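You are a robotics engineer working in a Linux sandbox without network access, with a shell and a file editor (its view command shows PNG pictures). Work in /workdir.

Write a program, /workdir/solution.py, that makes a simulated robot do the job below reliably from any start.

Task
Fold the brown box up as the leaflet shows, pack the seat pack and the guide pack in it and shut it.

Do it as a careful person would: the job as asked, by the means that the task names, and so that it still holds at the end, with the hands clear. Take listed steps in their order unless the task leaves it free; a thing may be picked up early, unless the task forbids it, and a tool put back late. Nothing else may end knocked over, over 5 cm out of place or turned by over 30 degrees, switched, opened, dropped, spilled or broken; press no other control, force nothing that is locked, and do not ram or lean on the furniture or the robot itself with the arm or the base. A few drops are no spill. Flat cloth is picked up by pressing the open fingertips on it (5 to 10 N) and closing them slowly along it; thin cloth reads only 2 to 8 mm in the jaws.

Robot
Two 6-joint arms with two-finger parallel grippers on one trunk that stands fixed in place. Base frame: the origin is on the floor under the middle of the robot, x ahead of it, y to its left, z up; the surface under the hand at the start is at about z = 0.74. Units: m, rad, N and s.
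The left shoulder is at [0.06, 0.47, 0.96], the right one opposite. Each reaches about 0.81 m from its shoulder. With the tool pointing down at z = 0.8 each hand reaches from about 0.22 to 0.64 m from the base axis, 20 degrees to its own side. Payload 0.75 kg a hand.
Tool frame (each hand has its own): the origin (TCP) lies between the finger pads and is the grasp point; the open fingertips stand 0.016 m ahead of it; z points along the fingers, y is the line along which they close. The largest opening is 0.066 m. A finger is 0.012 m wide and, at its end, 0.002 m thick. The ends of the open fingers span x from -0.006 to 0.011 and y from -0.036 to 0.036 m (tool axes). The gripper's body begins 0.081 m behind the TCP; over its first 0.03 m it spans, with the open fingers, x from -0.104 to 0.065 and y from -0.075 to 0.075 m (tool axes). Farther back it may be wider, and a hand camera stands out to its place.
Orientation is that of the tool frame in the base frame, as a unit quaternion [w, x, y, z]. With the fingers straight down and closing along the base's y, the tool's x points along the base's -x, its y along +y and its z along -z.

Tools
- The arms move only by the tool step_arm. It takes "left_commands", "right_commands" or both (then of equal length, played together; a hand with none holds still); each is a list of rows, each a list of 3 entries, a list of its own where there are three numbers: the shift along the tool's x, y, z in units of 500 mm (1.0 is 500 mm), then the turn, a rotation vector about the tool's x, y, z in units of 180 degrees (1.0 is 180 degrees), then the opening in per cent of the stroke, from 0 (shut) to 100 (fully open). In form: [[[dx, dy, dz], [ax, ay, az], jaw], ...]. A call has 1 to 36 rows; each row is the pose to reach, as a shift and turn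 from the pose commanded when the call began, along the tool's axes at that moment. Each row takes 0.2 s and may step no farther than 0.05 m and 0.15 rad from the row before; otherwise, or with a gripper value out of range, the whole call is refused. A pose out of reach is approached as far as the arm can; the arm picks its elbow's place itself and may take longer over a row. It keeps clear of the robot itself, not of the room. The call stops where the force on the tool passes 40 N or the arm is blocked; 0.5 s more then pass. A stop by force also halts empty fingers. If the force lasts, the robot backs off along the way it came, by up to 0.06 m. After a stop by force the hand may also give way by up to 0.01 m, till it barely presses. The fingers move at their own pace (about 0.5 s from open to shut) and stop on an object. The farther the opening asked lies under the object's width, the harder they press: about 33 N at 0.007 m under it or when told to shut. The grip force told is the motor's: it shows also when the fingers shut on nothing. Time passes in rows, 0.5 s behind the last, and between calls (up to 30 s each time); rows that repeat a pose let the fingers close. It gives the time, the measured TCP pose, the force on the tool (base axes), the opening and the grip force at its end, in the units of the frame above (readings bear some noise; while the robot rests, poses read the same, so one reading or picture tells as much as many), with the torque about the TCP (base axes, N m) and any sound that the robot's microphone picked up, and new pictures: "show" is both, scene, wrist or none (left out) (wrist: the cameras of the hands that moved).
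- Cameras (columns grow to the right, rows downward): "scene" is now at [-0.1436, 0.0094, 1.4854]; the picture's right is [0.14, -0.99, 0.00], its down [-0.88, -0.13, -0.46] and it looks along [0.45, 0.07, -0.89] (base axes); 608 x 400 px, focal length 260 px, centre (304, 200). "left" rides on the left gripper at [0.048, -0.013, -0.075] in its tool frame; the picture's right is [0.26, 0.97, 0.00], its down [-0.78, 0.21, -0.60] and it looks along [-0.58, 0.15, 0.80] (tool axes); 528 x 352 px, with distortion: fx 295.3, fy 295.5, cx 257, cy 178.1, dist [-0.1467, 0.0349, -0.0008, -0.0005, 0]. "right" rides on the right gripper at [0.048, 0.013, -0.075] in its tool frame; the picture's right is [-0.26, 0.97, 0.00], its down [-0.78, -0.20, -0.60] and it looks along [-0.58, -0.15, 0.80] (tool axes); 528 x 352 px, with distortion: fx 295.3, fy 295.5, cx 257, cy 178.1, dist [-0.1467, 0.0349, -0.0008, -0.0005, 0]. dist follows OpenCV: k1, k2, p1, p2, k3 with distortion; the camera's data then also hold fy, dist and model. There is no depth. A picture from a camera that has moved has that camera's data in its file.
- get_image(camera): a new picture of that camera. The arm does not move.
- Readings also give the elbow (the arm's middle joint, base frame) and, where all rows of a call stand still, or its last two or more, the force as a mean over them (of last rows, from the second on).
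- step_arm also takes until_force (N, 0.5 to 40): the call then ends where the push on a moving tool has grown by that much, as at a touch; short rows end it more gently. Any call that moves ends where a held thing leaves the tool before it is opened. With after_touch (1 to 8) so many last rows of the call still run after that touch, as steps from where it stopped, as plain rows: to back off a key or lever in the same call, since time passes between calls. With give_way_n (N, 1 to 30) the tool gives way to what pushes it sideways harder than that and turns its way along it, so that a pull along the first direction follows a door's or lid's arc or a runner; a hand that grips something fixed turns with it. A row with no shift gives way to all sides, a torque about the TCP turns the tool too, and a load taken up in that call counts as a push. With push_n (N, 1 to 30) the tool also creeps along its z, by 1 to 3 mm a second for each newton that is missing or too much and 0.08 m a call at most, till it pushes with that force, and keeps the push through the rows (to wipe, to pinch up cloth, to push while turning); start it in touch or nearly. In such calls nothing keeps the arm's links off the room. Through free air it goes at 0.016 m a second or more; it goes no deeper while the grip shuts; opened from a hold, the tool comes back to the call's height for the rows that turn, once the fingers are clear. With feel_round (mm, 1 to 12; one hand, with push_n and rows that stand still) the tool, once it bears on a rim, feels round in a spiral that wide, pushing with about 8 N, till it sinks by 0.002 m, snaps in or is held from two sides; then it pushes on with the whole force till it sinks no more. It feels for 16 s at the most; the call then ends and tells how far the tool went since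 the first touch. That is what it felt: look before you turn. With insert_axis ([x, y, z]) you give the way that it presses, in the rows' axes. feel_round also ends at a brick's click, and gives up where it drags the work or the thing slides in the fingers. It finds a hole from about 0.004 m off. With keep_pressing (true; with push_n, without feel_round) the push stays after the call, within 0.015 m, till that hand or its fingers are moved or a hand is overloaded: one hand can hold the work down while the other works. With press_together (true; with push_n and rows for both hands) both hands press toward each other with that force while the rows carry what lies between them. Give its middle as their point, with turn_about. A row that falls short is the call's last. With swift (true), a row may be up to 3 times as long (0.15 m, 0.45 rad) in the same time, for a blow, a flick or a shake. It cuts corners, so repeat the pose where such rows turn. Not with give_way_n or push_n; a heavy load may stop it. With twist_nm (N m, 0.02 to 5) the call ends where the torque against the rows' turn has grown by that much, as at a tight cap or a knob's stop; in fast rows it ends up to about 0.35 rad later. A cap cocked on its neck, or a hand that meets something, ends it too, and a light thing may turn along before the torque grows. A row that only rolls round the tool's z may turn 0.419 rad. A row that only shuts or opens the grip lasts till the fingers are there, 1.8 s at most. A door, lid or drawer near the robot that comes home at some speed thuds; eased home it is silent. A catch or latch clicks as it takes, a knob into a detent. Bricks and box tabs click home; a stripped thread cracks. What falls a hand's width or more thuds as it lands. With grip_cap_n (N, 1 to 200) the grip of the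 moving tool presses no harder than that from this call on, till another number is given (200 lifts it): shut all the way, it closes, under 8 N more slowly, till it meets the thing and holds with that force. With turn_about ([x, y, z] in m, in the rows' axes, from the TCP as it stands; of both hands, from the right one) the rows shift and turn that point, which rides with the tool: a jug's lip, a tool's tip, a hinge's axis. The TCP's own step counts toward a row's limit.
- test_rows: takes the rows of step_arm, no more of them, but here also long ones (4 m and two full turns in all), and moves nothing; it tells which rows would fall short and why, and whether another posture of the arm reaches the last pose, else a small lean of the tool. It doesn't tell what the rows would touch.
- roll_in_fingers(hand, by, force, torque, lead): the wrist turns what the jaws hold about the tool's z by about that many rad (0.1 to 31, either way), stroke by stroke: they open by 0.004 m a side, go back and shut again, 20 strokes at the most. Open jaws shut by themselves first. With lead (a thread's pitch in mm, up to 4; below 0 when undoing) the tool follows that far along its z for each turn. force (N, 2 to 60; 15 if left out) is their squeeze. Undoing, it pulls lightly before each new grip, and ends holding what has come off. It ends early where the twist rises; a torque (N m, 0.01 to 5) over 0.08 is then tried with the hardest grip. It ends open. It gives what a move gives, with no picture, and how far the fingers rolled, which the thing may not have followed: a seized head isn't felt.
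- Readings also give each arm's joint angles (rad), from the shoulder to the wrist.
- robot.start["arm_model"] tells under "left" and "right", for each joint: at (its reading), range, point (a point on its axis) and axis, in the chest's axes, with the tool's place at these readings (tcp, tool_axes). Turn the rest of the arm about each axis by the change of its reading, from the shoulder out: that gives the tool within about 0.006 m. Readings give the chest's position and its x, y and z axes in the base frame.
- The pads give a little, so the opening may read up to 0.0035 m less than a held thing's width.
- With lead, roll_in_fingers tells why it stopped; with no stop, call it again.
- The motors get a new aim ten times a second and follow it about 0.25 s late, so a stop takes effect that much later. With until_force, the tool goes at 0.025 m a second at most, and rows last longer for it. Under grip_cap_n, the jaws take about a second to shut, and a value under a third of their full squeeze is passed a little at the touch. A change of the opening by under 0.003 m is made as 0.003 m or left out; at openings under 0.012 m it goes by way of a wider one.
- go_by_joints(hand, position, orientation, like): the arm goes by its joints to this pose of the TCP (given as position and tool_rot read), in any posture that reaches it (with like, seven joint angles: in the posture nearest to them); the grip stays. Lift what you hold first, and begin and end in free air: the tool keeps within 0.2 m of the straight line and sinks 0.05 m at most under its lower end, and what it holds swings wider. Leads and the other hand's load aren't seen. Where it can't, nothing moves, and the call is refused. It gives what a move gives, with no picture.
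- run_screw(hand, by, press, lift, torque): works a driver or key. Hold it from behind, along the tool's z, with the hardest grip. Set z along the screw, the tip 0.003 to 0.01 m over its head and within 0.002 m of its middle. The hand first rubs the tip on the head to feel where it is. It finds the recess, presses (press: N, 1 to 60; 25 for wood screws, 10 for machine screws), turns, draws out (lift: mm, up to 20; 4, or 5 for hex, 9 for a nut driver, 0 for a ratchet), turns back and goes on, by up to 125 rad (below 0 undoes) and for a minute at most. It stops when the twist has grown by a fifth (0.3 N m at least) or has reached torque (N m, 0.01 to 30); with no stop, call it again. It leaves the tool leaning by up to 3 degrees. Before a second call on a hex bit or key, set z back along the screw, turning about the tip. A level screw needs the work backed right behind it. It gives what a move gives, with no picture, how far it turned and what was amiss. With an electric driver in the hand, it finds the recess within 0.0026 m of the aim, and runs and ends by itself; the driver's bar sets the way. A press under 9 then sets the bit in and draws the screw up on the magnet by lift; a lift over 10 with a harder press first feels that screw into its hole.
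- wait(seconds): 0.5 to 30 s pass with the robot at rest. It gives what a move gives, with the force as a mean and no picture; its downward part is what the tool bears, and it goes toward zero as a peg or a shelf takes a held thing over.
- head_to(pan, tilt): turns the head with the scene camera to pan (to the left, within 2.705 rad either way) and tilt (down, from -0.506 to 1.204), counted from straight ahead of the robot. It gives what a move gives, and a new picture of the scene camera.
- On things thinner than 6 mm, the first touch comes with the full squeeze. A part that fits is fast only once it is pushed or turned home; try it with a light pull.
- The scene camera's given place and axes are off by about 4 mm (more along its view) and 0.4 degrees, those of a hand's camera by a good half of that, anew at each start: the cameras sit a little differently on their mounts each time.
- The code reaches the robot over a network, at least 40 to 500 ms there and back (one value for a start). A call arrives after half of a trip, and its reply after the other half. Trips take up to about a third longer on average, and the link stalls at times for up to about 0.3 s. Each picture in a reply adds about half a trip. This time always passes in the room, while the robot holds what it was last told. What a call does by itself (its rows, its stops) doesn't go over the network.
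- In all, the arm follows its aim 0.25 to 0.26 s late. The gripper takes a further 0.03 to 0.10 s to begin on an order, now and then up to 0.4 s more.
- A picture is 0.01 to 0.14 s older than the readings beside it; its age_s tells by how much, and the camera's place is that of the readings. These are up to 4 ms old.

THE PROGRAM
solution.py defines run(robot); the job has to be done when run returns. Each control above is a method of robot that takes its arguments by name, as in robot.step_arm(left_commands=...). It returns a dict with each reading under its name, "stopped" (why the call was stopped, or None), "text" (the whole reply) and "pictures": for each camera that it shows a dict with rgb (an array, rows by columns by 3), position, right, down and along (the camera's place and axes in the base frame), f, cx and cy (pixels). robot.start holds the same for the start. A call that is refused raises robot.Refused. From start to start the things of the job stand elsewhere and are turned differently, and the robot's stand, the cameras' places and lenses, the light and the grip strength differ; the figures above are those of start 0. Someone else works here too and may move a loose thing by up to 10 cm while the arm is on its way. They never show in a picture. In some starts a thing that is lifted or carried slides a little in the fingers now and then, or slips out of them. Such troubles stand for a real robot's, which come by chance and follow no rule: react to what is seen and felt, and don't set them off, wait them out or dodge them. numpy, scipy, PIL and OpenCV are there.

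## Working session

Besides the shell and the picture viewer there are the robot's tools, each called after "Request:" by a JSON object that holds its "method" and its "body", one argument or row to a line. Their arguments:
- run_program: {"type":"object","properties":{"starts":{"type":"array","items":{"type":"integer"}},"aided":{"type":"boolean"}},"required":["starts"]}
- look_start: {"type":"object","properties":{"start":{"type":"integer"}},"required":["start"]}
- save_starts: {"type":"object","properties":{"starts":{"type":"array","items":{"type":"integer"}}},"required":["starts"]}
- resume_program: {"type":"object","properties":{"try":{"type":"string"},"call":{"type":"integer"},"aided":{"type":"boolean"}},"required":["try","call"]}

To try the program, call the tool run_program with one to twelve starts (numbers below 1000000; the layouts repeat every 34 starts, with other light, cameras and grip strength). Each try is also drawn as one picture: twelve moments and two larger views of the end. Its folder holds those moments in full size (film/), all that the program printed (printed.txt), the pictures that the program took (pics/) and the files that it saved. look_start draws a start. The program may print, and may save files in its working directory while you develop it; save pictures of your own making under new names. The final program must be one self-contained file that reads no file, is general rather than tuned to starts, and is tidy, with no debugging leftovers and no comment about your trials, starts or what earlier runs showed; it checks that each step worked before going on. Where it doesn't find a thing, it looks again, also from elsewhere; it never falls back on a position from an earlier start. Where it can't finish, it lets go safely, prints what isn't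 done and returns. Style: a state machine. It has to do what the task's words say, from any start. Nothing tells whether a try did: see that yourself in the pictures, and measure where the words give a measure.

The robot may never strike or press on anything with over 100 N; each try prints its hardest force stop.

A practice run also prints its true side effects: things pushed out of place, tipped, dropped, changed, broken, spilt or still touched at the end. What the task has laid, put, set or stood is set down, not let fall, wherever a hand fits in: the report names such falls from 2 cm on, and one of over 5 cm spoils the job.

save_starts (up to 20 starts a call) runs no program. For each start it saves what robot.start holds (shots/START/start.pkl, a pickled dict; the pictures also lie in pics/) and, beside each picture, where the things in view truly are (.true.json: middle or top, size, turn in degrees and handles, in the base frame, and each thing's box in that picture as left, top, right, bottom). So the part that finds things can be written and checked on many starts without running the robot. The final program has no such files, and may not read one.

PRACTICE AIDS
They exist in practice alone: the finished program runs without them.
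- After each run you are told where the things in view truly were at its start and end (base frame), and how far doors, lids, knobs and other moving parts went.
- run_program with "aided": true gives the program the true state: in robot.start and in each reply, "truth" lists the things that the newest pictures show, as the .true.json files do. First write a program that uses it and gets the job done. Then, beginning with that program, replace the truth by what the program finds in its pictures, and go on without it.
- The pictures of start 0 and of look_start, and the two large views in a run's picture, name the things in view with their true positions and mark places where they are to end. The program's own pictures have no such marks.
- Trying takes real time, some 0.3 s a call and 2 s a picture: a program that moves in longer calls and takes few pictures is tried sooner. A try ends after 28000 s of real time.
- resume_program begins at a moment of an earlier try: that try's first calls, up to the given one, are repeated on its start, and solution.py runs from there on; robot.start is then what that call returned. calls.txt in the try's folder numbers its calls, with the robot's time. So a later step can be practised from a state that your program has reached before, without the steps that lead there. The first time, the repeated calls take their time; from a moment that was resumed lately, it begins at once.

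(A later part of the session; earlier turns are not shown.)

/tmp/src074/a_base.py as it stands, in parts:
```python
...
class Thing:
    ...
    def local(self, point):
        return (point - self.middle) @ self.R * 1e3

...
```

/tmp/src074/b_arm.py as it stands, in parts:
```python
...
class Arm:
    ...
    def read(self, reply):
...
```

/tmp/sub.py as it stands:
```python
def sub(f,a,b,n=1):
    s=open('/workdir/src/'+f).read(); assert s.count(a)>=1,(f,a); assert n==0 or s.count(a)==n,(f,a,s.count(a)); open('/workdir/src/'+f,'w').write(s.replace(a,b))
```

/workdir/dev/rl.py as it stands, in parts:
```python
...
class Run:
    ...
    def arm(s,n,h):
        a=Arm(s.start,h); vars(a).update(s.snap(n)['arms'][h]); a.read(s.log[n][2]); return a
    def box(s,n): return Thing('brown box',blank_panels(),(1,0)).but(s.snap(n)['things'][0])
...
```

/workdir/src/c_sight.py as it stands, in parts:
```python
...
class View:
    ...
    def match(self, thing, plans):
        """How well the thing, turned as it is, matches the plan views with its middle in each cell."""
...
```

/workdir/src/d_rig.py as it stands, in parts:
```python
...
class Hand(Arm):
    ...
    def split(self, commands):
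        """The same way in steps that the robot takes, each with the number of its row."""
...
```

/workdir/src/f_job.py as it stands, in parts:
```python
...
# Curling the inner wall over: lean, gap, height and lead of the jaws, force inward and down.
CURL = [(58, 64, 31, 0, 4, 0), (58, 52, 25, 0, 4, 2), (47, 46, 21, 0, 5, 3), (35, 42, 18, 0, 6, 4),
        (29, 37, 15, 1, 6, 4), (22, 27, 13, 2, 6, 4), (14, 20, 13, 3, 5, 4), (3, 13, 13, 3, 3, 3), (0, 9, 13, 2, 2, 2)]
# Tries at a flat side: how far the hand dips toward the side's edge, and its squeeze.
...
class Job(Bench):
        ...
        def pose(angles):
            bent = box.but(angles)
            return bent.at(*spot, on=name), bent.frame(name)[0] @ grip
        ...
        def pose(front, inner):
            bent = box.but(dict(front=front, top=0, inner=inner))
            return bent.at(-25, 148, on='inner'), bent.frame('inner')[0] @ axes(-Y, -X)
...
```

```bash
cd /workdir; cat runs/07[069]_*/out.txt runs/083_*/out.txt | grep -E " v .* (seat|guide) " | awk '{k=$3" "$4" "$5; n[k]++; if($7<.8) b[k]++; if($6=="FAIL") f[k]++} END{for(k in n) print k,n[k],b[k]+0,f[k]+0}' | sort; grep -E " v .* (seat|guide) " runs/07[069]_*/out.txt runs/083_*/out.txt | awk '$8<.85' | cut -c6-120 | sed 's/_start/ /; s/.out.txt://' | head -70
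```

```text
clear_table guide s 38 0 0
clear_table seat s 43 5 5
clear_table.confirm guide s 13 0 0
clear_table.confirm seat s 13 0 0
clear_table.set_aside guide sl 36 0 0
clear_table.set_aside seat sl 31 0 0
find.seek guide s 48 0 0
find.seek guide sl 13 0 0
find.seek seat s 48 0 0
find.seek seat sl 18 0 6
grip.approach guide sl 86 2 2
grip.approach seat sl 81 2 2
pack guide s 35 0 0
pack guide sl 46 33 1
pack seat s 36 0 0
pack seat sl 46 0 0
pack.confirm guide s 12 1 1
pack.confirm seat s 13 0 0
070 14 v 387 pack guide sl ok 0.75/71 s0 moved[-1 1 -0] err[2.7 3.6 -0.6] p0 r0 tilt 0 z 753/753 |  
070 44 v 339 grip.approach seat  sl FAIL 0.00/80 s0 moved[0 0 0] err[31.7 66.1 0.3] p0 r-0 tilt 0 z 7
070 44 v 383 pack guide sl ok 0.72/75 s1 moved[-2 2 0] err[2.1 -2.1 -0.5] p0 r0 tilt 0 z 753/753 |  
070 46 v 441 pack guide sl ok 0.61/72 s9 moved[-1 0 -0] err[2.0 -5.2 -0.1] p-0 r-0 tilt 0 z 753/753 |
070 51 v 362 pack guide sl ok 0.80/83 s0 moved[-0 -0 -1] err[1.5 3.1 -0.4] p-0 r0 tilt 0 z 753/753 | 
070 52 v 359 pack guide sl ok 0.72/71 s2 moved[1 4 -1] err[-2.9 -1.8 -0.7] p0 r0 tilt 0 z 753/753 |  
070 53 v 368 pack guide sl ok 0.65/55 s1 moved[0 1 -1] err[8.9 0.2 -0.8] p-0 r0 tilt 0 z 753/753 |  
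070 54 v 442 pack guide sl ok 0.71/70 s1 moved[-2 3 0] err[-0.9 -5.6 -0.6] p-0 r0 tilt 0 z 753/753 | 
070 55 v 394 pack guide sl ok 0.59/74 s1 moved[-2 1 0] err[-2.9 -1.9 -0.8] p-0 r-0 tilt 0 z 753/753 |
070 56 v 366 pack guide sl ok 0.68/75 s1 moved[-1 1 -1] err[-3.4 -5.7 -1.5] p0 r0 tilt 0 z 753/753 | 
070 57 v 352 pack guide sl FAIL 0.55/55 s1 moved[0 0 0] err[-2.7 -2.0 -1.1] p0 r0 tilt 0 z 753/753 | 
076 102 v 375 pack guide sl ok 0.75 moved[-1 1 -1] err[6.5 1.9 -0.4] p0 r0 tilt 0 z 753/753 |  
076 103 v 373 pack guide sl ok 0.74 moved[-2 3 0] err[-1.3 -2.7 -0.6] p0 r0 tilt 0 z 753/753 |  
076 107 v 387 pack guide sl ok 0.75 moved[0 0 -0] err[1.0 -2.7 -0.4] p-0 r0 tilt 0 z 753/753 |  
076 108 v 381 pack guide sl ok 0.67 moved[-1 1 -1] err[2.5 -0.1 -1.0] p0 r0 tilt 0 z 753/753 |  
076 109 v 433 pack guide sl ok 0.62 moved[-0 2 1] err[0.9 -2.0 -0.7] p-0 r0 tilt 0 z 753/753 |  
076 110 v 379 pack guide sl ok 0.77 moved[-0 2 0] err[5.4 -0.5 -0.3] p-0 r0 tilt 0 z 753/753 |  
076 111 v 370 pack guide sl ok 0.74 moved[-3 0 1] err[0.8 -7.5 -0.2] p-0 r-0 tilt 0 z 753/753 |  
076 112 v 382 pack guide sl ok 0.73 moved[2 1 -1] err[3.9 -2.9 -0.2] p0 r0 tilt 0 z 753/753 |  
076 113 v 453 pack guide sl ok 0.64 moved[-1 -1 -0] err[2.7 -3.6 -0.6] p-0 r0 tilt 0 z 753/753 |  
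079 114 v 444 pack guide sl ok 0.72 moved[0 2 -2] err[3.3 -4.8 -1.6] p0 r0 tilt 0 z 753/753 |  
079 115 v 383 pack guide sl ok 0.78 moved[-0 0 -1] err[-2.2 -2.9 -0.7] p0 r0 tilt 0 z 753/753 |  
079 116 v 65 grip.approach guide sl FAIL 0.00 moved[0 0 0] err[89.0 17.9 8.0] p-0 r-0 tilt 0 z 750/75
079 116 v 80 clear_table seat  s FAIL 0.00 moved[0 0 0] err[2.6 1.9 0.6] p0 r0 tilt 0 z 751/752 |  
079 116 v 92 clear_table seat  s FAIL 0.00 moved[0 0 0] err[2.5 1.5 0.4] p0 r0 tilt 0 z 752/752 |  
079 116 v 104 clear_table seat  s FAIL 0.00 moved[0 0 0] err[2.2 1.0 0.7] p0 r0 tilt 0 z 751/752 |  
079 116 v 116 clear_table seat  s FAIL 0.00 moved[0 0 0] err[2.3 0.8 0.7] p0 r0 tilt 0 z 751/752 |  
079 116 v 128 clear_table seat  s FAIL 0.00 moved[0 0 0] err[2.1 1.3 0.7] p0 r0 tilt 0 z 751/752 |  
079 117 v 362 pack guide sl ok 0.62 moved[-2 2 -0] err[-2.4 -0.3 -0.6] p0 r-0 tilt 0 z 753/753 |  
079 118 v 364 pack guide sl ok 0.67 moved[1 -1 -1] err[-0.2 -0.8 -0.9] p0 r0 tilt 0 z 753/753 |  
079 119 v 359 pack guide sl ok 0.60 moved[-3 -2 -1] err[-1.3 0.5 -0.4] p-0 r0 tilt 0 z 753/753 |  
079 120 v 376 pack guide sl ok 0.64 moved[0 2 -1] err[-3.3 -1.2 -1.9] p0 r0 tilt 0 z 753/753 |  
079 121 v 375 pack guide sl ok 0.71 moved[1 0 1] err[8.8 0.9 0.0] p-0 r0 tilt 0 z 753/753 |  
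079 124 v 386 pack guide sl ok 0.64 moved[-1 1 -0] err[-6.1 -3.9 -1.1] p-0 r-0 tilt 0 z 753/753 |  
079 125 v 359 pack guide sl ok 0.79 moved[1 -1 -0] err[-0.2 1.3 -0.5] p-0 r0 tilt 0 z 753/753 |  
083 126 v 372 pack guide sl ok 0.57 moved[-4 1 0] err[-0.1 -1.5 -0.2] p-0 r-0 tilt 0 z 753/753 |  
083 127 v 444 grip.approach guide sl FAIL 0.33 moved[0 0 0] err[-53.3 -15.8 -2.7] p-0 r-0 tilt 0 z 75
083 127 v 473 pack guide sl ok 0.84 moved[0 0 0] err[-2.4 -2.6 0.5] p-0 r0 tilt 0 z 753/753 |  
083 128 v 369 pack guide sl ok 0.60 moved[0 2 -1] err[5.8 1.0 -0.9] p0 r0 tilt 0 z 753/753 |  
083 129 v 453 pack guide sl ok 0.61 moved[3 3 -0] err[2.2 -1.3 -0.8] p0 r0 tilt 0 z 753/753 |  
083 130 v 381 pack guide sl ok 0.63 moved[-1 1 0] err[-4.4 -2.3 -0.7] p0 r0 tilt 0 z 753/753 |  
083 131 v 334 grip.approach seat  sl FAIL 0.04 moved[0 0 0] err[45.3 71.1 1.3] p0 r0 tilt 0 z 752/752
083 131 v 346 find.seek seat  sl FAIL 0.83 moved[0 0 0] err[1.0 -8.0 6.0] p0 r0 tilt 0 z 752/752 |  
083 131 v 368 find.seek seat  sl FAIL 0.82 moved[0 0 0] err[5.0 -5.0 9.0] p0 r0 tilt 0 z 752/752 |  
083 131 v 368 find.seek seat  sl FAIL 0.81 moved[0 0 0] err[5.0 -1.0 9.0] p0 r0 tilt 0 z 752/752 |  
083 131 v 368 find.seek seat  sl ok 0.80 moved[-1 -3 -9] err[4.5 -4.1 0.4] p-0 r0 tilt 0 z 751/752 | 
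083 131 v 388 pack.confirm guide s FAIL 0.00 moved[0 0 0] err[1.7 -0.6 0.1] p0 r0 tilt 0 z 751/750 | 
083 131 v 402 pack guide sl ok 0.63 moved[-0 0 -1] err[2.5 -1.0 -0.3] p-0 r0 tilt 0 z 753/753 |  
083 134 v 371 pack guide sl ok 0.84 moved[-1 0 -0] err[0.4 -3.1 -0.6] p-0 r-0 tilt 0 z 753/753 |  
083 135 v 393 pack guide sl ok 0.74 moved[-0 4 -1] err[2.6 2.7 -1.3] p0 r0 tilt 0 z 753/753 |  
```

```bash
cd /workdir; grep -B14 -A12 "^crease_back:" runs/083_start123/out.txt | cut -c1-190; for s in 127 129; do grep -B12 -A1 "^roll_front:" runs/083_start$s/out.txt | cut -c1-190; done
```

```text
  m 275 press.approach l[-10.3 61.4 79.3] e[-0 -0 -6] F[-1 1 -3] w66.0  
 v 277 press.approach brown sl ok 0.80 moved[0 -0 -0] err[-6.5 0.7 -0.1] top 88/93 inner 92/86 side- 84/90 |  
  m 279 seat_front.press l[-8.1 65.5 44.1] e[2 -1 -1] F[0 0 -30] w66.0 top 95 STOP stopped in row 15 (left hand): the force on the tool passed 
  m 281 seat_front.lift l[-5.5 61.5 86.4] e[3 -4 2] F[2 -2 -12] w66.0 box[381 -45 1] top 94 
  m 282 seat_front.watch l[-22.0 318.9 199.7] e[3 -2 1] F[-1 1 -4] w66.0  
## 282 crease_back t 705 real 962  
  m 283 grip.approach r[-90.5 -37.5 65.1] e[-1 -1 -3] F[1 2 -0] w29.9  
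 v 285 grip.approach brown sr ok 0.88 moved[3 -3 -1] err[-4.8 0.4 -0.4] top 88/94 inner 92/85 side- 84/90 |  
  m 286 tip_over.grip r[-86.4 -52.7 30.0] e[-1 1 -2] F[1 -1 -3] w2.1 box[378 -46 1]  tilt 5 
  m 287 crease_back.tip_over r[-85.7 -92.2 34.1] e[-1 4 7] F[5 -1 -6] w2.1 box[378 -84 -2] back 37 tilt 37 
  m 289 crease_back.tip_over r[-83.5 -54.8 32.0] e[2 -1 -0] F[-1 1 7] w2.1 box[382 -46 1] back 16 tilt 6 
  m 290 tip_over.release r[-90.8 -32.4 76.2] e[-1 -0 -1] F[-1 -0 3] w22.9  
  m 291 survey.watch r[-41.7 -319.4 195.2] e[0 -0 -3] F[-0 0 -1] w66.0  
 v 294 crease_back.survey brown slr ok 0.95 moved[-3 -2 -1] err[-7.2 -0.5 0.2] top 88/94 inner 92/86 side- 84/90 |  
crease_back: the back wall lies flat
## 294 recover t 744 real 1013  
 v 297 recover.survey brown slr ok 0.95 moved[-0 -0 -0] err[-7.3 -0.7 0.1] top 88/94 inner 92/86 side- 83/90 |  
## 297 look t 744 real 1017  
## 299 crease_back t 750 real 1020  
  m 300 grip.approach r[-89.6 -36.7 66.2] e[-0 -0 -2] F[1 1 0] w29.9  
 v 302 grip.approach brown sr ok 0.89 moved[2 0 -1] err[-4.9 -0.5 -0.4] top 88/94 inner 92/86 side- 83/90 |  
  m 303 tip_over.grip r[-84.2 -52.7 31.0] e[1 1 -1] F[0 -1 -2] w2.1 box[380 -46 0] back 14 tilt 6 
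  m 304 crease_back.tip_over r[-84.1 -98.3 25.7] e[1 -2 -2] F[-1 -2 -2] w2.1 box[377 -106 -5] back 74 be+ 88 tilt 74 
  m 306 crease_back.tip_over r[-84.2 -53.9 35.2] e[1 0 3] F[-1 1 9] w2.1 box[378 -35 -1] back 40 be+ 86 tilt 30 
  m 307 tip_over.release r[-90.1 -31.6 75.9] e[0 1 -1] F[-1 -0 4] w22.9 box[378 -24 1] back 36 be- 85 
  m 308 survey.watch l[-36.2 319.7 200.5] e[2 -0 2] F[1 -1 -2] w66.0  
  m 309 survey.watch r[-33.2 -318.1 194.2] e[0 2 -4] F[0 -1 -4] w66.0  
  m 289 crease_inner.release l[-25.1 137.3 88.8] e[-0 2 -1] F[-0 2 3] w22.8  
  m 290 survey.watch l[-36.9 321.4 199.4] e[0 1 1] F[-1 2 0] w65.5  
 v 293 crease_inner.survey brown slr ok 0.91 moved[-1 3 0] err[-1.5 -0.6 -0.3]  |  
## 293 roll_front t 638 real 985  
  m 294 press.approach r[-18.6 -29.4 40.1] e[1 -0 0] F[1 3 -4] w66.0  
 v 296 press.approach brown sr ok 0.91 moved[0 1 -0] err[-0.9 -0.0 -0.2]  |  
  m 297 roll_front.press r[-19.3 -12.3 2.2] e[1 -0 -1] F[-2 -3 -6] w65.8  
  m 298 roll_front.approach l[-30.0 134.5 72.2] e[0 -0 -0] F[2 -6 -6] w65.5  
 v 300 roll_front.approach brown sl ok 0.80 moved[-0 -0 0] err[-1.1 -0.4 -0.0]  |  
  m 301 roll_front l[-28.6 55.8 57.3] e[1 -0 -1] F[-1 -1 3] w61.6 front 89 side+ 84 fe+ 89 fe- 89 
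  m 302 roll_front l[-31.3 54.8 31.8] e[-1 -1 2] F[1 -9 -10] w38.2 front 92 top 8 inner 94 fe+ 106 fe- 105 
  m 304 roll_front l[-25.9 60.1 30.5] e[4 -9 15] F[-3 2 0] w11.5 box[384 -44 0] top 36 inner 127 side+ 88 side- 87 fe+ 90 fe- 90 STOP stopped in row 15 (left hand): the force on the tool pas
roll_front: the fingers do not get down the front wall
## 304 recover t 672 real 1038  
  m 291 crease_inner.release l[-25.8 135.7 88.3] e[-1 1 -2] F[-1 3 1] w22.9  
  m 292 survey.watch l[-23.6 322.0 197.5] e[0 1 -0] F[-2 2 1] w66.1  
 v 295 crease_inner.survey brown slr ok 0.94 moved[-3 -0 -0] err[-0.8 -0.7 0.2]  |  
## 295 roll_front t 671 real 1007  
  m 296 press.approach r[-19.5 -28.2 40.5] e[0 1 1] F[0 1 1] w65.9  
 v 298 press.approach brown sr ok 0.92 moved[-0 0 -0] err[-1.5 -0.5 -0.1]  |  
  m 299 roll_front.press r[-20.7 -12.5 3.2] e[-1 -0 -0] F[-3 -5 -2] w65.9  
  m 300 roll_front.approach l[-30.5 136.2 70.6] e[-0 2 -1] F[2 -6 -5] w66.1  
 v 302 roll_front.approach brown sl ok 0.91 moved[0 -0 0] err[-1.2 -0.5 0.0]  |  
  m 303 roll_front l[-28.1 56.0 58.1] e[2 -0 -0] F[-0 -3 2] w62.5 front 91 fe+ 90 fe- 90 
  m 304 roll_front l[-31.0 55.4 31.3] e[-1 -0 1] F[1 -9 -14] w40.0 box[376 -44 2] top 8 inner 94 fe+ 104 fe- 105 
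  m 306 roll_front l[-25.9 61.5 29.2] e[4 -7 13] F[-3 1 1] w11.3 box[380 -51 2] top 35 inner 128 side+ 88 side- 88 fe+ 90 fe- 90 STOP stopped in row 15 (left hand): the force on the tool pas
roll_front: the fingers do not get down the front wall
## 306 recover t 707 real 1061  
```

```bash
cd /workdir; for d in runs/079_* runs/083_*; do echo -n "${d: -3} "; grep -E "^  m [0-9]+ roll_front l" $d/out.txt | sed -E 's/^  m [0-9]+ roll_front //; s/STOP.*/STOP/; s/side[+-] [0-9]+ //g; s/box\[[^]]*\] //' | sed -n '2,3p;5,6p' | tr '\n' '|' | cut -c1-330; echo; done
```

```text
114 l[-31.0 53.6 31.0] e[-1 -2 1] F[0 -7 -14] w40.6 front 92 top 7 inner 93 fe+ 106 fe- 106 |l[-27.3 57.7 34.6] e[3 -11 19] F[-3 2 3] w14.6 front 90 top 20 inner 127 fe+ 90 fe- 90 STOP|l[-29.9 55.3 29.8] e[0 -1 -0] F[-0 -7 -7] w38.8 top 9 inner 94 |l[-29.4 64.8 20.2] e[1 -4 4] F[-1 -1 0] w9.3 top 53 inner 122 |

115 l[-31.9 54.1 27.6] e[-2 -2 -2] F[-1 -4 -4] w40.2 top 7 inner 103 STOP|l[-32.6 65.3 18.8] e[-3 -3 3] F[2 -3 -1] w8.4 top 57 inner 122 |

116 
117 l[-30.7 53.4 32.1] e[-1 -2 2] F[-1 -4 -7] w39.9 top 7 inner 95 fe+ 94 fe- 93 |l[-29.3 62.9 22.4] e[1 -6 7] F[-2 1 3] w10.6 top 48 inner 124 fe+ 90 fe- 90 |

118 l[-32.1 53.4 31.0] e[-2 -2 1] F[-2 -1 -8] w39.4 top 8 inner 97 |l[-31.1 64.1 20.7] e[-1 -4 5] F[-0 -1 2] w10.0 top 52 inner 123 |

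119 l[-31.2 53.7 30.7] e[-1 -2 1] F[1 -8 -4] w39.1 top 8 inner 98 fe+ 98 fe- 97 |l[-29.8 63.3 21.1] e[0 -5 5] F[-2 1 5] w8.4 top 56 inner 122 fe+ 90 fe- 90 |

120 l[-30.2 51.8 32.3] e[-0 -4 2] F[2 -9 -7] w38.7 front 91 top 7 inner 96 fe- 90 |l[-29.9 62.7 21.1] e[0 -6 5] F[-0 -1 1] w8.8 top 55 inner 122 |

121 l[-31.1 53.2 31.7] e[-1 -3 2] F[-0 -5 -8] w40.5 top 7 inner 96 |l[-31.4 63.1 20.4] e[-1 -5 5] F[-1 1 4] w8.6 top 56 inner 122 |

122 l[-31.9 53.7 31.0] e[-2 -2 1] F[1 -7 -12] w40.3 top 8 inner 96 |l[-31.7 64.4 20.5] e[-2 -4 5] F[-0 -0 2] w9.0 top 54 inner 122 |

123 l[-30.2 54.8 30.4] e[-0 -1 0] F[-2 -4 -7] w39.8 top 7 inner 100 STOP|l[-29.8 64.7 20.5] e[0 -4 5] F[-3 2 6] w10.7 top 49 inner 123 |

124 l[-30.7 53.7 30.7] e[-1 -2 1] F[0 -7 -9] w39.6 front 91 top 8 inner 97 |l[-30.3 63.9 20.0] e[-0 -5 4] F[-1 -0 2] w8.1 top 57 inner 122 |

125 l[-28.9 54.8 30.6] e[1 -1 1] F[-1 -6 -8] w39.8 top 8 inner 99 |l[-28.8 64.9 20.5] e[1 -4 5] F[-1 -0 -2] w8.3 top 57 inner 122 |

116 l[-32.1 54.4 30.6] e[-2 -1 1] F[-0 -5 -4] w39.2 top 7 inner 99 fe+ 95 fe- 94 |l[-31.4 64.7 20.9] e[-1 -4 5] F[-1 1 2] w8.9 top 55 inner 122 fe+ 90 fe- 90 |

123 l[-29.6 54.1 30.2] e[0 -2 0] F[0 -8 -8] w41.1 top 8 inner 98 |l[-29.6 65.4 18.8] e[0 -3 3] F[0 -3 -1] w9.4 top 55 inner 122 |

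126 l[-28.9 53.0 30.5] e[1 -3 0] F[0 -8 -10] w39.6 front 91 top 8 inner 98 fe- 90 |l[-28.3 63.6 19.9] e[2 -5 4] F[-3 0 6] w8.8 top 55 inner 122 |

127 l[-31.3 54.8 31.8] e[-1 -1 2] F[1 -9 -10] w38.2 front 92 top 8 inner 94 fe+ 106 fe- 105 |l[-25.9 60.1 30.5] e[4 -9 15] F[-3 2 0] w11.5 top 36 inner 127 fe+ 90 fe- 90 STOP|l[-32.4 54.8 29.0] e[-2 -1 -1] F[2 -9 -11] w40.4 top 18 inner 88 |l[-31.6 65.8 18.8] e[-2 -3 3] F[-1 -1 3] w8.3 top 57 inner 122 |

128 l[-30.9 53.9 31.0] e[-1 -2 1] F[0 -6 -11] w39.6 top 8 inner 98 |l[-29.2 66.1 20.4] e[1 -2 5] F[-1 -1 4] w8.8 top 56 inner 122 |

129 l[-31.0 55.4 31.3] e[-1 -0 1] F[1 -9 -14] w40.0 top 8 inner 94 fe+ 104 fe- 105 |l[-25.9 61.5 29.2] e[4 -7 13] F[-3 1 1] w11.3 top 35 inner 128 fe+ 90 fe- 90 STOP|l[-30.6 56.7 28.9] e[-1 1 -1] F[1 -10 -12] w40.1 top 18 inner 88 fe- 91 |l[-28.2 67.4 18.0] e[2 -1 2] F[-2 -1 3] w8.3 top 57 inner 121 |

130 l[-30.9 53.8 31.1] e[-1 -2 1] F[1 -8 -11] w40.3 top 8 inner 93 fe+ 102 fe- 107 |l[-28.1 62.9 23.7] e[2 -6 8] F[-1 -1 1] w11.5 top 44 inner 124 fe+ 90 fe- 90 |

131 l[-29.6 54.3 31.9] e[0 -2 2] F[-1 -7 -9] w40.0 top 7 inner 93 fe+ 96 fe- 98 |l[-28.2 63.8 24.4] e[2 -5 9] F[-1 -2 -1] w8.7 top 52 inner 124 fe+ 90 fe- 90 |

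132 l[-30.8 54.2 31.6] e[-1 -2 2] F[-2 -3 -5] w39.8 top 8 inner 94 fe+ 94 fe- 93 STOP|l[-29.5 65.1 21.9] e[0 -3 6] F[1 -3 -1] w9.2 top 51 inner 124 fe+ 90 fe- 90 |

133 l[-30.0 53.4 32.3] e[0 -2 2] F[0 -8 -12] w39.4 front 91 top 7 inner 95 fe+ 97 fe- 93 |l[-28.8 62.8 22.7] e[1 -6 7] F[-2 0 5] w9.6 top 51 inner 123 fe+ 90 fe- 90 |

134 l[-30.3 53.9 31.6] e[-0 -2 2] F[1 -8 -8] w39.5 top 7 inner 97 |l[-29.8 63.9 20.7] e[0 -5 5] F[-0 -1 -1] w8.3 top 58 inner 121 |

135 l[-29.2 53.4 31.7] e[1 -3 2] F[2 -10 -6] w40.6 top 7 inner 95 fe- 92 |l[-29.0 64.5 21.1] e[1 -4 5] F[1 -3 -1] w8.7 top 56 inner 122 fe- 90 |
```

```bash
cd /workdir; cat > /tmp/t3.py <<'EOF'
import sys; exec(open('/workdir/dev/rl.py').read())
r=Run(sys.argv[1])
for n in range(int(sys.argv[2]),int(sys.argv[3])+1):
    name,k,q,_=r.log[n]; b=r.box(n); T={t['name'][10:]:t.get('now') for t in q.get('truth',[])}
    print(n,name,{a:len(v) if isinstance(v,list) else v for a,v in k.items()},'t',q.get('time_s'),'|',q['stopped'],'|',[l for l in q['text'].split('\n') if not re.match(r'(left|right|time|chest|head)',l)][:3] if 'left_position' in q else '')
    if 'left_position' in q:
        a=r.arm(n,'left'); print('    l',b.local(a.pose()[0]).round(1),'F',q['left_contact_force'],'w',q['left_width'],q['left_gripper_force'],'rF',q['right_contact_force'],{k:T.get(k) for k in ('front wall','wall top','inner wall','left front ear')})
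EOF
python3 /tmp/t3.py 083_start127 301 304 | cut -c1-420;  python3 /tmp/t3.py 083_start129 303 306 | cut -c1-420; python3 /tmp/t3.py 083_start130 $(grep -m1 -E "^  m [0-9]+ roll_front l" runs/083_start130/out.txt | awk '{print $2, $2+2}') | cut -c1-420
```

```text
301 step_arm {'left_commands': 26} t 661.4 | None | ['stops so far: 1, the hardest at 40 N']
    l [-28.4  56.2  56.6] F [3.6, -1.9, 4.1] w 0.0616 0.6 rF [4.5, 4.8, 13.2] {'front wall': 88.8, 'wall top': 1.2, 'inner wall': 53.6, 'left front ear': 89.4}
302 step_arm {'left_commands': 16} t 665.2 | None | ['stops so far: 1, the hardest at 40 N']
    l [-30.7  54.8  31.7] F [-13.0, 22.8, 12.8] w 0.0382 2.6 rF [2.6, 3.4, 14.9] {'front wall': 92.0, 'wall top': 7.9, 'inner wall': 94.4, 'left front ear': 106.4}
303 step_arm {'left_commands': 26} t 668.8 | stopped in row 15 (left hand): the force on the tool passed its limit at 40 N (the readings are from after the stop); the commanded pose is now the measured one | ['stops so far: 2, the hardest at 40 N', 'stopped in row 15 (left hand): the force on the tool passed its limit at 40 N (the readings are from after the stop); the commanded pose is now the measured one']
    l [-27.6  54.8  36. ] F [3.9, 0.7, -4.1] w 0.0266 12.2 rF [4.1, 0.0, 2.3] {'front wall': 90.9, 'wall top': 3.4, 'inner wall': 112.7, 'left front ear': 99.0}
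304 step_arm {'left_commands': 14, 'right_commands': 14} t 672.2 | None | ['stops so far: 2, the hardest at 40 N']
    l [-26.1  59.2  30.5] F [-5.0, 18.6, 17.1] w 0.0115 23.8 rF [-2.5, -9.5, 19.5] {'front wall': 90.6, 'wall top': 35.7, 'inner wall': 126.9, 'left front ear': 89.9}
303 step_arm {'left_commands': 27} t 695.8 | None | ['stops so far: 1, the hardest at 40 N']
    l [-28.   55.9  58.1] F [1.1, 4.9, 6.8] w 0.0625 1.8 rF [2.1, 2.7, 14.2] {'front wall': 90.6, 'wall top': 1.2, 'inner wall': 52.6, 'left front ear': 90.3}
304 step_arm {'left_commands': 16} t 699.7 | None | ['stops so far: 1, the hardest at 40 N']
    l [-30.5  55.3  31.5] F [-11.5, 21.2, 11.4] w 0.04 3.2 rF [1.1, 0.6, 14.5] {'front wall': 91.7, 'wall top': 7.6, 'inner wall': 93.9, 'left front ear': 104.5}
305 step_arm {'left_commands': 26} t 703.2 | stopped in row 15 (left hand): the force on the tool passed its limit at 40 N (the readings are from after the stop); the commanded pose is now the measured one | ['stops so far: 2, the hardest at 40 N', 'stopped in row 15 (left hand): the force on the tool passed its limit at 40 N (the readings are from after the stop); the commanded pose is now the measured one']
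    l [-26.2  59.2  31.6] F [5.3, -1.0, -3.4] w 0.0193 7.2 rF [4.4, -0.2, 2.3] {'front wall': 90.6, 'wall top': 9.5, 'inner wall': 127.1, 'left front ear': 91.2}
306 step_arm {'left_commands': 14, 'right_commands': 14} t 706.7 | None | ['stops so far: 2, the hardest at 40 N']
    l [-25.3  60.9  29.7] F [-4.3, 18.8, 14.5] w 0.0113 33.0 rF [8.6, -2.6, 21.1] {'front wall': 90.6, 'wall top': 35.4, 'inner wall': 127.9, 'left front ear': 89.9}
254 step_arm {'left_commands': 26} t 556.6 | None | ['stops so far: 1, the hardest at 40 N']
    l [-28.5  55.5  58.8] F [2.5, 0.8, 5.9] w 0.0623 1.0 rF [1.9, 3.4, 14.7] {'front wall': 90.6, 'wall top': 1.3, 'inner wall': 54.1, 'left front ear': 90.3}
255 step_arm {'left_commands': 16} t 560.4 | None | ['stops so far: 1, the hardest at 40 N']
    l [-30.9  54.2  30.9] F [-12.3, 23.6, 13.3] w 0.0403 5.3 rF [2.4, 0.6, 14.3] {'front wall': 92.1, 'wall top': 8.2, 'inner wall': 93.0, 'left front ear': 102.5}
256 step_arm {'left_commands': 26} t 566.1 | None | ['stops so far: 1, the hardest at 40 N']
    l [-27.8  63.4  23.7] F [-2.3, 7.7, 13.7] w 0.0115 24.6 rF [2.7, -0.3, 15.9] {'front wall': 90.6, 'wall top': 43.7, 'inner wall': 124.5, 'left front ear': 89.9}
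```

```bash
cd /workdir; grep -E "^## [0-9]+ roll_front" runs/083_start{127,129,130}/out.txt runs/079_start{114,115,118}/out.txt | cut -c1-60; python3 dev/build.py from=083_start127:293 until=seat_front "CURL=[(58,64,31,0,3,0),(58,52,25,0,3,2),(47,46,21,0,3,3),(35,42,18,0,3,4),(29,37,15,1,3,4),(22,27,13,2,4,4),(14,20,13,3,4,4),(3,13,13,3,3,3),(0,9,13,2,2,2)]"
```

```text
runs/083_start127/out.txt:## 293 roll_front t 638 real 985  
runs/083_start127/out.txt:## 316 roll_front t 702 real 1074 
runs/083_start129/out.txt:## 295 roll_front t 671 real 1007 
runs/083_start129/out.txt:## 318 roll_front t 738 real 1095 
runs/083_start130/out.txt:## 246 roll_front t 534 real 750  
runs/079_start114/out.txt:## 286 roll_front t 650 real 1002 
runs/079_start114/out.txt:## 309 roll_front t 716 real 1074 
runs/079_start115/out.txt:## 247 roll_front t 547 real 804  
runs/079_start118/out.txt:## 226 roll_front t 502 real 741  
built
```

Request:
{"method": "resume_program", "body": {
  "try": "083_start127",
  "call": 293,
  "aided": true
}}

```text
start 127: the program ran to its end; ended at 716 s after 32 calls; force stops 1, the hardest at 40 N; side effects: none; picture: runs/084_start127/film.png
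truly, at the start (base frame, m): brown box middle [0.364, -0.237, 0.741], turned 53.0 degrees; seat pack middle [0.31, 0.22, 0.752], turned -136.0 degrees; brown box inside top [0.362, -0.236, 0.743], turned 53.0 degrees; guide pack middle [0.418, 0.239, 0.75], turned 19.0 degrees; brown box right side middle [0.426, -0.154, 0.741], turned to 0.0 degrees (shut 90.0, open 0.0); brown box back wall middle [0.289, -0.181, 0.741], turned to -0.0 degrees (shut 90.0, open 0.0); brown box right back ear middle [0.351, -0.099, 0.741], turned to 0.0 degrees (shut 90.0, open 0.0); brown box front wall middle [0.438, -0.293, 0.741], turned to -0.0 degrees (shut 90.0, open 0.0); brown box right front ear middle [0.502, -0.212, 0.741], turned to -0.0 degrees (shut 90.0, open 0.0); brown box wall top middle [0.458, -0.308, 0.741], turned to -0.0 degrees (shut 90.0, open 0.0); brown box left side middle [0.302, -0.319, 0.741], turned to 0.0 degrees (shut 90.0, open 0.0); brown box left back ear middle [0.228, -0.264, 0.741], turned to 0.0 degrees (shut 90.0, open 0.0); brown box lid middle [0.219, -0.128, 0.741], turned to -0.0 degrees (shut 90.0, open 0.0); brown box inner wall middle [0.478, -0.322, 0.741], turned to 0.0 degrees (shut 90.0, open 0.0); brown box right lid wing middle [0.272, -0.052, 0.741], turned to 0.0 degrees (shut 90.0, open 0.0); brown box left front ear middle [0.378, -0.376, 0.741], turned to -0.0 degrees (shut 90.0, open 0.0)
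truly, at the end (base frame, m): brown box middle [0.374, -0.039, 0.742], turned -180.0 degrees; seat pack middle [0.31, 0.22, 0.752], turned -136.0 degrees; brown box inside top [0.374, -0.041, 0.743], turned -180.0 degrees; guide pack middle [0.418, 0.239, 0.75], turned 19.0 degrees; brown box lid flap middle [0.375, -0.304, 0.742], turned to 0.1 degrees (shut 90.0, open 0.0); brown box lid middle [0.375, -0.221, 0.742], turned to -0.0 degrees (shut 90.0, open 0.0); brown box right lid wing middle [0.282, -0.224, 0.742], turned to 0.6 degrees (shut 90.0, open 0.0); brown box left lid wing middle [0.468, -0.223, 0.742], turned to 0.6 degrees (shut 90.0, open 0.0); brown box wall top middle [0.373, 0.029, 0.785], turned to 87.3 degrees (shut 90.0, open 0.0); brown box back wall middle [0.374, -0.133, 0.742], turned to 0.0 degrees (shut 90.0, open 0.0); brown box right back ear middle [0.317, -0.11, 0.763], turned to 86.0 degrees (shut 90.0, open 0.0); brown box front wall middle [0.373, 0.032, 0.763], turned to 89.3 degrees (shut 90.0, open 0.0); brown box right front ear middle [0.318, 0.029, 0.763], turned to 89.5 degrees (shut 90.0, open 0.0); brown box inner wall middle [0.373, 0.025, 0.764], turned to 91.7 degrees (shut 90.0, open 0.0); brown box left back ear middle [0.432, -0.109, 0.763], turned to 86.2 degrees (shut 90.0, open 0.0); brown box right side middle [0.292, -0.04, 0.763], turned to 89.1 degrees (shut 90.0, open 0.0)
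truly, parts that move: brown box right side turns from 90 (shut) to 0 (open) degrees: 0 at the start, 0 to 142.1 on the way, 89.1 at the end; brown box back wall turns from 90 (shut) to 0 (open) degrees: -0 at the start, -1 to 0.4 on the way, 0 at the end; brown box right back ear turns from 90 (shut) to 0 (open) degrees: 0 at the start, -19 to 146.1 on the way, 86 at the end; brown box front wall turns from 90 (shut) to 0 (open) degrees: -0 at the start, -3.7 to 90.7 on the way, 89.3 at the end; brown box right front ear turns from 90 (shut) to 0 (open) degrees: -0 at the start, -19 to 146 on the way, 89.5 at the end; brown box wall top turns from 90 (shut) to 0 (open) degrees: -0 at the start, -0.1 to 88.9 on the way, 87.3 at the end; brown box left side turns from 90 (shut) to 0 (open) degrees: 0 at the start, 0 to 140.6 on the way, 89.1 at the end; brown box left back ear turns from 90 (shut) to 0 (open) degrees: 0 at the start, -13.1 to 147.2 on the way, 86.2 at the end
```

```bash
cd /workdir; grep -E "^  m|^[a-z]" $(ls -d runs/* | tail -1)/out.txt | cut -c1-170
```

```text
  m 294 press.approach r[-19.0 -29.4 39.8] e[1 -0 0] F[0 2 -6] w66.0 side+ 84 side- 83 
  m 297 roll_front.press r[-19.9 -12.0 2.4] e[0 -0 -1] F[-2 -3 -5] w66.0  
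  m 298 roll_front.approach l[-30.8 135.2 71.7] e[-1 1 -1] F[4 -8 -3] w65.5  
  m 301 roll_front l[-28.6 56.2 56.9] e[1 0 -1] F[-2 2 7] w61.6 front 88 fe+ 89 fe- 89 
  m 302 roll_front l[-31.2 55.6 29.2] e[-1 -0 -1] F[1 -7 -4] w38.9 front 91 top 9 inner 100 fe+ 92 fe- 92 
  m 303 roll_front l[-30.8 66.9 18.9] e[-1 -2 3] F[-0 -2 4] w8.5 box[380 -39 1] top 56 inner 122 side+ 87 side- 87 fe+ 90 
  m 304 latch_front l[-31.0 66.9 18.9] e[-0 0 0] F[-2 1 3] w9.2  
  m 305 latch_front.lift r[-20.0 -13.3 22.2] e[-0 0 -1] F[-0 -1 -1] w66.0 box[377 -40 1] top 58 
  m 306 latch_front r[53.1 58.6 66.4] e[-2 -1 -4] F[-1 -1 2] w30.1  
  m 309 latch_front r[54.3 66.0 49.2] e[-1 -0 -3] F[-1 -1 2] w0.4  
  m 310 latch_front r[53.4 66.3 51.0] e[-2 -1 -4] F[-1 -3 5] w0.4  
  m 311 latch_front r[54.4 66.5 53.2] e[-2 -0 -3] F[-1 -4 8] w0.4  
  m 312 latch_front r[57.5 67.4 49.1] e[0 0 2] F[2 2 1] w0.1 inner 120 
  m 313 latch_front r[57.9 67.1 48.1] e[1 0 1] F[-3 0 -11] w0.0 top 61 
  m 314 latch_front r[57.9 66.9 47.4] e[1 -0 -0] F[-3 1 -16] w0.0 top 68 inner 112 fe- 90 
  m 315 latch_front l[-32.7 69.4 16.1] e[-2 1 -4] F[-3 3 -2] w9.2 box[375 -41 1] top 81 inner 99 heard: click, click
  m 317 latch_front r[54.8 65.5 44.6] e[-2 -2 -3] F[-0 1 -2] w0.0 box[374 -40 0] top 89 inner 92 side+ 89 side- 89 
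  m 318 latch_front l[-34.2 70.9 14.3] e[-0 0 -0] F[2 -1 -4] w9.2  
  m 319 latch_front.release l[-59.6 70.4 57.0] e[-2 -0 -2] F[-2 2 6] w33.1  
  m 320 latch_front r[55.5 -39.6 99.1] e[0 0 -1] F[-0 -1 0] w0.0 top 87 
  m 321 survey.watch l[-27.6 320.5 200.5] e[1 -0 2] F[-1 -0 5] w66.0  
  m 322 survey.watch r[-42.1 -319.5 198.8] e[0 -0 1] F[-1 -1 -1] w65.8  
```

```bash
cd /workdir; python3 - <<'EOF'
exec(open('/workdir/dev/sub.py').read())
sub('f_job.py',"""CURL = [(58, 64, 31, 0, 4, 0), (58, 52, 25, 0, 4, 2), (47, 46, 21, 0, 5, 3), (35, 42, 18, 0, 6, 4),
        (29, 37, 15, 1, 6, 4), (22, 27, 13, 2, 6, 4), (14, 20, 13, 3, 5, 4),""","""CURL = [(58, 64, 31, 0, 3, 0), (58, 52, 25, 0, 3, 2), (47, 46, 21, 0, 3, 3), (35, 42, 18, 0, 3, 4),
        (29, 37, 15, 1, 3, 4), (22, 27, 13, 2, 4, 4), (14, 20, 13, 3, 4, 4),""")
EOF
python3 dev/build.py from=079_start118:226 until=seat_front
```

```text
built
```

Request:
{"method": "resume_program", "body": {
  "try": "079_start118",
  "call": 226,
  "aided": true
}}

```text
start 118: the program ran to its end; ended at 579 s after 32 calls; force stops 1, the hardest at 40 N; side effects: none; picture: runs/085_start118/film.png
truly, at the start (base frame, m): brown box middle [0.436, -0.062, 0.741], turned 178.0 degrees; seat pack middle [0.32, 0.204, 0.752], turned -100.0 degrees; brown box inside top [0.435, -0.064, 0.743], turned 178.0 degrees; guide pack middle [0.468, 0.232, 0.75], turned -49.0 degrees; brown box right back ear middle [0.33, -0.151, 0.741], turned to 0.0 degrees (shut 90.0, open 0.0); brown box inner wall middle [0.44, 0.08, 0.741], turned to 0.0 degrees (shut 90.0, open 0.0); brown box right side middle [0.332, -0.059, 0.741], turned to 0.0 degrees (shut 90.0, open 0.0); brown box wall top middle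 [0.439, 0.056, 0.741], turned to -0.0 degrees (shut 90.0, open 0.0); brown box back wall middle [0.432, -0.155, 0.741], turned to -0.0 degrees (shut 90.0, open 0.0); brown box right front ear middle [0.336, 0.036, 0.741], turned to -0.0 degrees (shut 90.0, open 0.0); brown box right lid wing middle [0.336, -0.243, 0.741], turned to 0.0 degrees (shut 90.0, open 0.0); brown box front wall middle [0.439, 0.031, 0.741], turned to -0.0 degrees (shut 90.0, open 0.0); brown box lid middle [0.43, -0.243, 0.741], turned to 0.0 degrees (shut 90.0, open 0.0); brown box left front ear middle [0.542, 0.03, 0.741], turned to -0.0 degrees (shut 90.0, open 0.0); brown box left back ear middle [0.535, -0.158, 0.741], turned to 0.0 degrees (shut 90.0, open 0.0); brown box left side middle [0.539, -0.066, 0.741], turned to 0.0 degrees (shut 90.0, open 0.0)
truly, at the end (base frame, m): brown box middle [0.379, -0.052, 0.742], turned -178.0 degrees; seat pack middle [0.326, 0.249, 0.752], turned -90.0 degrees; brown box inside top [0.379, -0.054, 0.743], turned -178.0 degrees; guide pack middle [0.468, 0.232, 0.75], turned -49.0 degrees; brown box lid flap middle [0.387, -0.317, 0.742], turned to 0.0 degrees (shut 90.0, open 0.0); brown box right lid wing middle [0.291, -0.238, 0.742], turned to 0.0 degrees (shut 90.0, open 0.0); brown box lid middle [0.384, -0.233, 0.741], turned to 0.1 degrees (shut 90.0, open 0.0); brown box left lid wing middle [0.478, -0.233, 0.742], turned to 0.0 degrees (shut 90.0, open 0.0); brown box wall top middle [0.378, 0.017, 0.785], turned to 85.3 degrees (shut 90.0, open 0.0); brown box back wall middle [0.382, -0.145, 0.742], turned to -0.1 degrees (shut 90.0, open 0.0); brown box right back ear middle [0.324, -0.123, 0.763], turned to 86.3 degrees (shut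 90.0, open 0.0); brown box front wall middle [0.377, 0.02, 0.763], turned to 89.3 degrees (shut 90.0, open 0.0); brown box right front ear middle [0.323, 0.015, 0.763], turned to 89.5 degrees (shut 90.0, open 0.0); brown box inner wall middle [0.378, 0.013, 0.764], turned to 93.7 degrees (shut 90.0, open 0.0); brown box left back ear middle [0.439, -0.12, 0.763], turned to 86.1 degrees (shut 90.0, open 0.0); brown box right side middle [0.297, -0.054, 0.763], turned to 88.9 degrees (shut 90.0, open 0.0)
truly, parts that move: brown box right back ear turns from 90 (shut) to 0 (open) degrees: 0 at the start, -12.4 to 146.7 on the way, 86.3 at the end; brown box inner wall turns from 90 (shut) to 0 (open) degrees: 0 at the start, 0 to 121.5 on the way, 93.7 at the end; brown box right side turns from 90 (shut) to 0 (open) degrees: 0 at the start, 0 to 140.3 on the way, 88.9 at the end; brown box wall top turns from 90 (shut) to 0 (open) degrees: -0 at the start, -0.1 to 86 on the way, 85.3 at the end; brown box back wall turns from 90 (shut) to 0 (open) degrees: -0 at the start, -0.8 to 0.4 on the way, -0.1 at the end; brown box right front ear turns from 90 (shut) to 0 (open) degrees: -0 at the start, -12.4 to 145.7 on the way, 89.5 at the end; brown box right lid wing turns from 90 (shut) to 0 (open) degrees: 0 at the start, 0 to 0.1 on the way, 0 at the end; brown box front wall turns from 90 (shut) to 0 (open) degrees: -0 at the start, -1.9 to 90.6 on the way, 89.3 at the end
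```

```bash
cd /workdir; grep -E "^  m|^[a-z]" $(ls -d runs/* | tail -1)/out.txt | sed -n '4,14p' | cut -c1-170; python3 dev/build.py from=079_start115:247 until=seat_front
```

```text
  m 234 roll_front l[-29.9 54.5 60.6] e[0 -2 2] F[-3 4 5] w62.1 front 90 fe+ 90 fe- 90 
  m 235 roll_front l[-31.5 54.8 29.0] e[-1 -1 -1] F[-3 2 -4] w39.3 box[381 -52 1] top 8 inner 101 
  m 236 roll_front l[-31.8 66.1 17.5] e[-2 -2 2] F[1 -2 -1] w8.7 top 56 inner 122 side- 87 
  m 237 latch_front l[-31.9 66.4 17.4] e[-0 0 -0] F[-1 -0 -3] w9.0 top 58 
  m 238 latch_front.lift r[-20.9 -15.5 23.7] e[-1 -1 0] F[-0 -0 -10] w66.0 top 59 
  m 239 latch_front r[52.8 57.6 69.6] e[-2 -2 -0] F[-1 -0 -2] w19.6 inner 120 
  m 242 latch_front r[54.7 64.3 52.6] e[-0 -2 0] F[1 3 -3] w0.0  
  m 243 latch_front r[54.6 65.6 51.8] e[-1 -2 -1] F[-0 1 -2] w0.0  
  m 244 latch_front r[54.7 65.8 51.9] e[-1 -3 -1] F[-2 -1 -2] w0.0 top 60 
  m 245 latch_front r[54.3 66.1 47.8] e[-1 -3 0] F[-0 1 -3] w0.0  
  m 246 latch_front r[54.5 66.9 47.5] e[-1 -2 0] F[-2 1 -13] w0.0 top 62 inner 118 side+ 88 
built
```

Request:
{"method": "resume_program", "body": {
  "try": "079_start115",
  "call": 247,
  "aided": true
}}

```text
start 115: the program ran to its end; ended at 634 s after 38 calls; force stops 1, the hardest at 40 N; side effects: none; picture: runs/086_start115/film.png
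truly, at the start (base frame, m): brown box middle [0.391, -0.258, 0.741], turned -176.0 degrees; seat pack middle [0.336, 0.17, 0.752], turned -169.0 degrees; brown box inside top [0.392, -0.26, 0.743], turned -176.0 degrees; guide pack middle [0.488, 0.155, 0.75], turned 20.0 degrees; brown box back wall middle [0.399, -0.351, 0.741], turned to -0.0 degrees (shut 90.0, open 0.0); brown box right side middle [0.289, -0.266, 0.741], turned to 0.0 degrees (shut 90.0, open 0.0); brown box right back ear middle [0.296, -0.358, 0.741], turned to 0.0 degrees (shut 90.0, open 0.0); brown box front wall middle [0.384, -0.165, 0.741], turned to -0.0 degrees (shut 90.0, open 0.0); brown box left side middle [0.494, -0.25, 0.741], turned to 0.0 degrees (shut 90.0, open 0.0); brown box left back ear middle [0.501, -0.343, 0.741], turned to 0.0 degrees (shut 90.0, open 0.0); brown box lid middle [0.405, -0.439, 0.741], turned to 0.0 degrees (shut 90.0, open 0.0); brown box right front ear middle [0.282, -0.171, 0.741], turned to -0.0 degrees (shut 90.0, open 0.0); brown box right lid wing middle [0.313, -0.449, 0.741], turned to 0.0 degrees (shut 90.0, open 0.0); brown box wall top middle [0.383, -0.14, 0.741], turned to -0.0 degrees (shut 90.0, open 0.0); brown box inner wall middle [0.381, -0.116, 0.741], turned to 0.0 degrees (shut 90.0, open 0.0); brown box left front ear middle [0.487, -0.155, 0.741], turned to -0.0 degrees (shut 90.0, open 0.0)
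truly, at the end (base frame, m): brown box middle [0.38, -0.04, 0.742], turned -178.0 degrees; seat pack middle [0.329, 0.253, 0.752], turned -90.0 degrees; brown box inside top [0.38, -0.042, 0.743], turned -178.0 degrees; guide pack middle [0.489, 0.251, 0.75], turned 91.0 degrees; brown box lid flap middle [0.387, -0.305, 0.742], turned to 0.1 degrees (shut 90.0, open 0.0); brown box right lid wing middle [0.292, -0.227, 0.742], turned to 0.1 degrees (shut 90.0, open 0.0); brown box lid middle [0.385, -0.222, 0.742], turned to 0.0 degrees (shut 90.0, open 0.0); brown box left lid wing middle [0.478, -0.222, 0.742], turned to 0.1 degrees (shut 90.0, open 0.0); brown box wall top middle [0.378, 0.028, 0.785], turned to 89.1 degrees (shut 90.0, open 0.0); brown box front wall middle [0.378, 0.031, 0.763], turned to 89.3 degrees (shut 90.0, open 0.0); brown box right back ear middle [0.324, -0.112, 0.763], turned to 85.4 degrees (shut 90.0, open 0.0); brown box back wall middle [0.382, -0.134, 0.741], turned to -0.0 degrees (shut 90.0, open 0.0); brown box inner wall middle [0.378, 0.024, 0.763], turned to 90.0 degrees (shut 90.0, open 0.0); brown box left back ear middle [0.439, -0.109, 0.763], turned to 86.4 degrees (shut 90.0, open 0.0); leaflet middle [0.675, -0.272, 0.873], turned -88.0 degrees; brown box right side middle [0.298, -0.043, 0.763], turned to 89.2 degrees (shut 90.0, open 0.0)
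truly, parts that move: brown box back wall turns from 90 (shut) to 0 (open) degrees: -0 at the start, -0.9 to 0.3 on the way, -0 at the end; brown box right side turns from 90 (shut) to 0 (open) degrees: 0 at the start, 0 to 144.6 on the way, 89.2 at the end; brown box right back ear turns from 90 (shut) to 0 (open) degrees: 0 at the start, -24.2 to 146 on the way, 85.4 at the end; brown box front wall turns from 90 (shut) to 0 (open) degrees: -0 at the start, -2.8 to 90.7 on the way, 89.3 at the end; brown box left side turns from 90 (shut) to 0 (open) degrees: 0 at the start, 0 to 142.8 on the way, 89.2 at the end; brown box left back ear turns from 90 (shut) to 0 (open) degrees: 0 at the start, -19.4 to 146.7 on the way, 86.4 at the end; brown box lid turns from 90 (shut) to 0 (open) degrees: 0 at the start, -0.2 to 0.2 on the way, 0 at the end; brown box right front ear turns from 90 (shut) to 0 (open) degrees: -0 at the start, -24.3 to 146.2 on the way, 89.5 at the end
```

```bash
cd /workdir; grep -E "^  m|^[a-z]" $(ls -d runs/* | tail -1)/out.txt | sed -n '4,14p' | cut -c1-170
```

```text
  m 255 roll_front l[-28.7 56.6 57.3] e[1 0 -1] F[1 -6 2] w62.4 front 91 fe+ 90 fe- 90 
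  m 256 roll_front l[-29.0 56.4 28.6] e[1 1 -1] F[-1 -4 -12] w40.0 top 9 inner 99 
  m 257 roll_front l[-29.5 66.4 18.6] e[1 -2 3] F[-1 -1 2] w8.0 box[384 -42 2] top 58 inner 122 side+ 87 side- 87 
  m 258 latch_front l[-29.6 66.4 18.6] e[-0 0 0] F[-2 1 1] w8.0 top 59 
  m 259 latch_front.lift r[-17.9 -15.2 22.5] e[1 -0 -1] F[-3 -4 11] w66.0  
  m 260 latch_front r[54.2 58.6 68.5] e[-1 -1 -1] F[-1 -1 1] w32.0  
  m 263 latch_front r[55.9 66.4 50.4] e[1 -0 -2] F[0 1 2] w8.4  
  m 264 latch_front r[55.4 67.3 53.8] e[1 1 -0] F[-1 -0 1] w0.6  
  m 265 latch_front r[53.3 66.6 52.6] e[-1 1 -1] F[-0 -0 1] w0.6  
  m 266 latch_front r[54.2 66.6 47.8] e[-1 1 0] F[0 -1 4] w0.2  
  m 267 latch_front r[54.4 67.0 47.2] e[-1 1 -0] F[-2 1 -11] w0.8 top 60 inner 119 
```

```bash
cd /workdir; awk 'length>120{print FILENAME": "FNR}' src/*.py; python3 dev/build.py
```

```text
built
```

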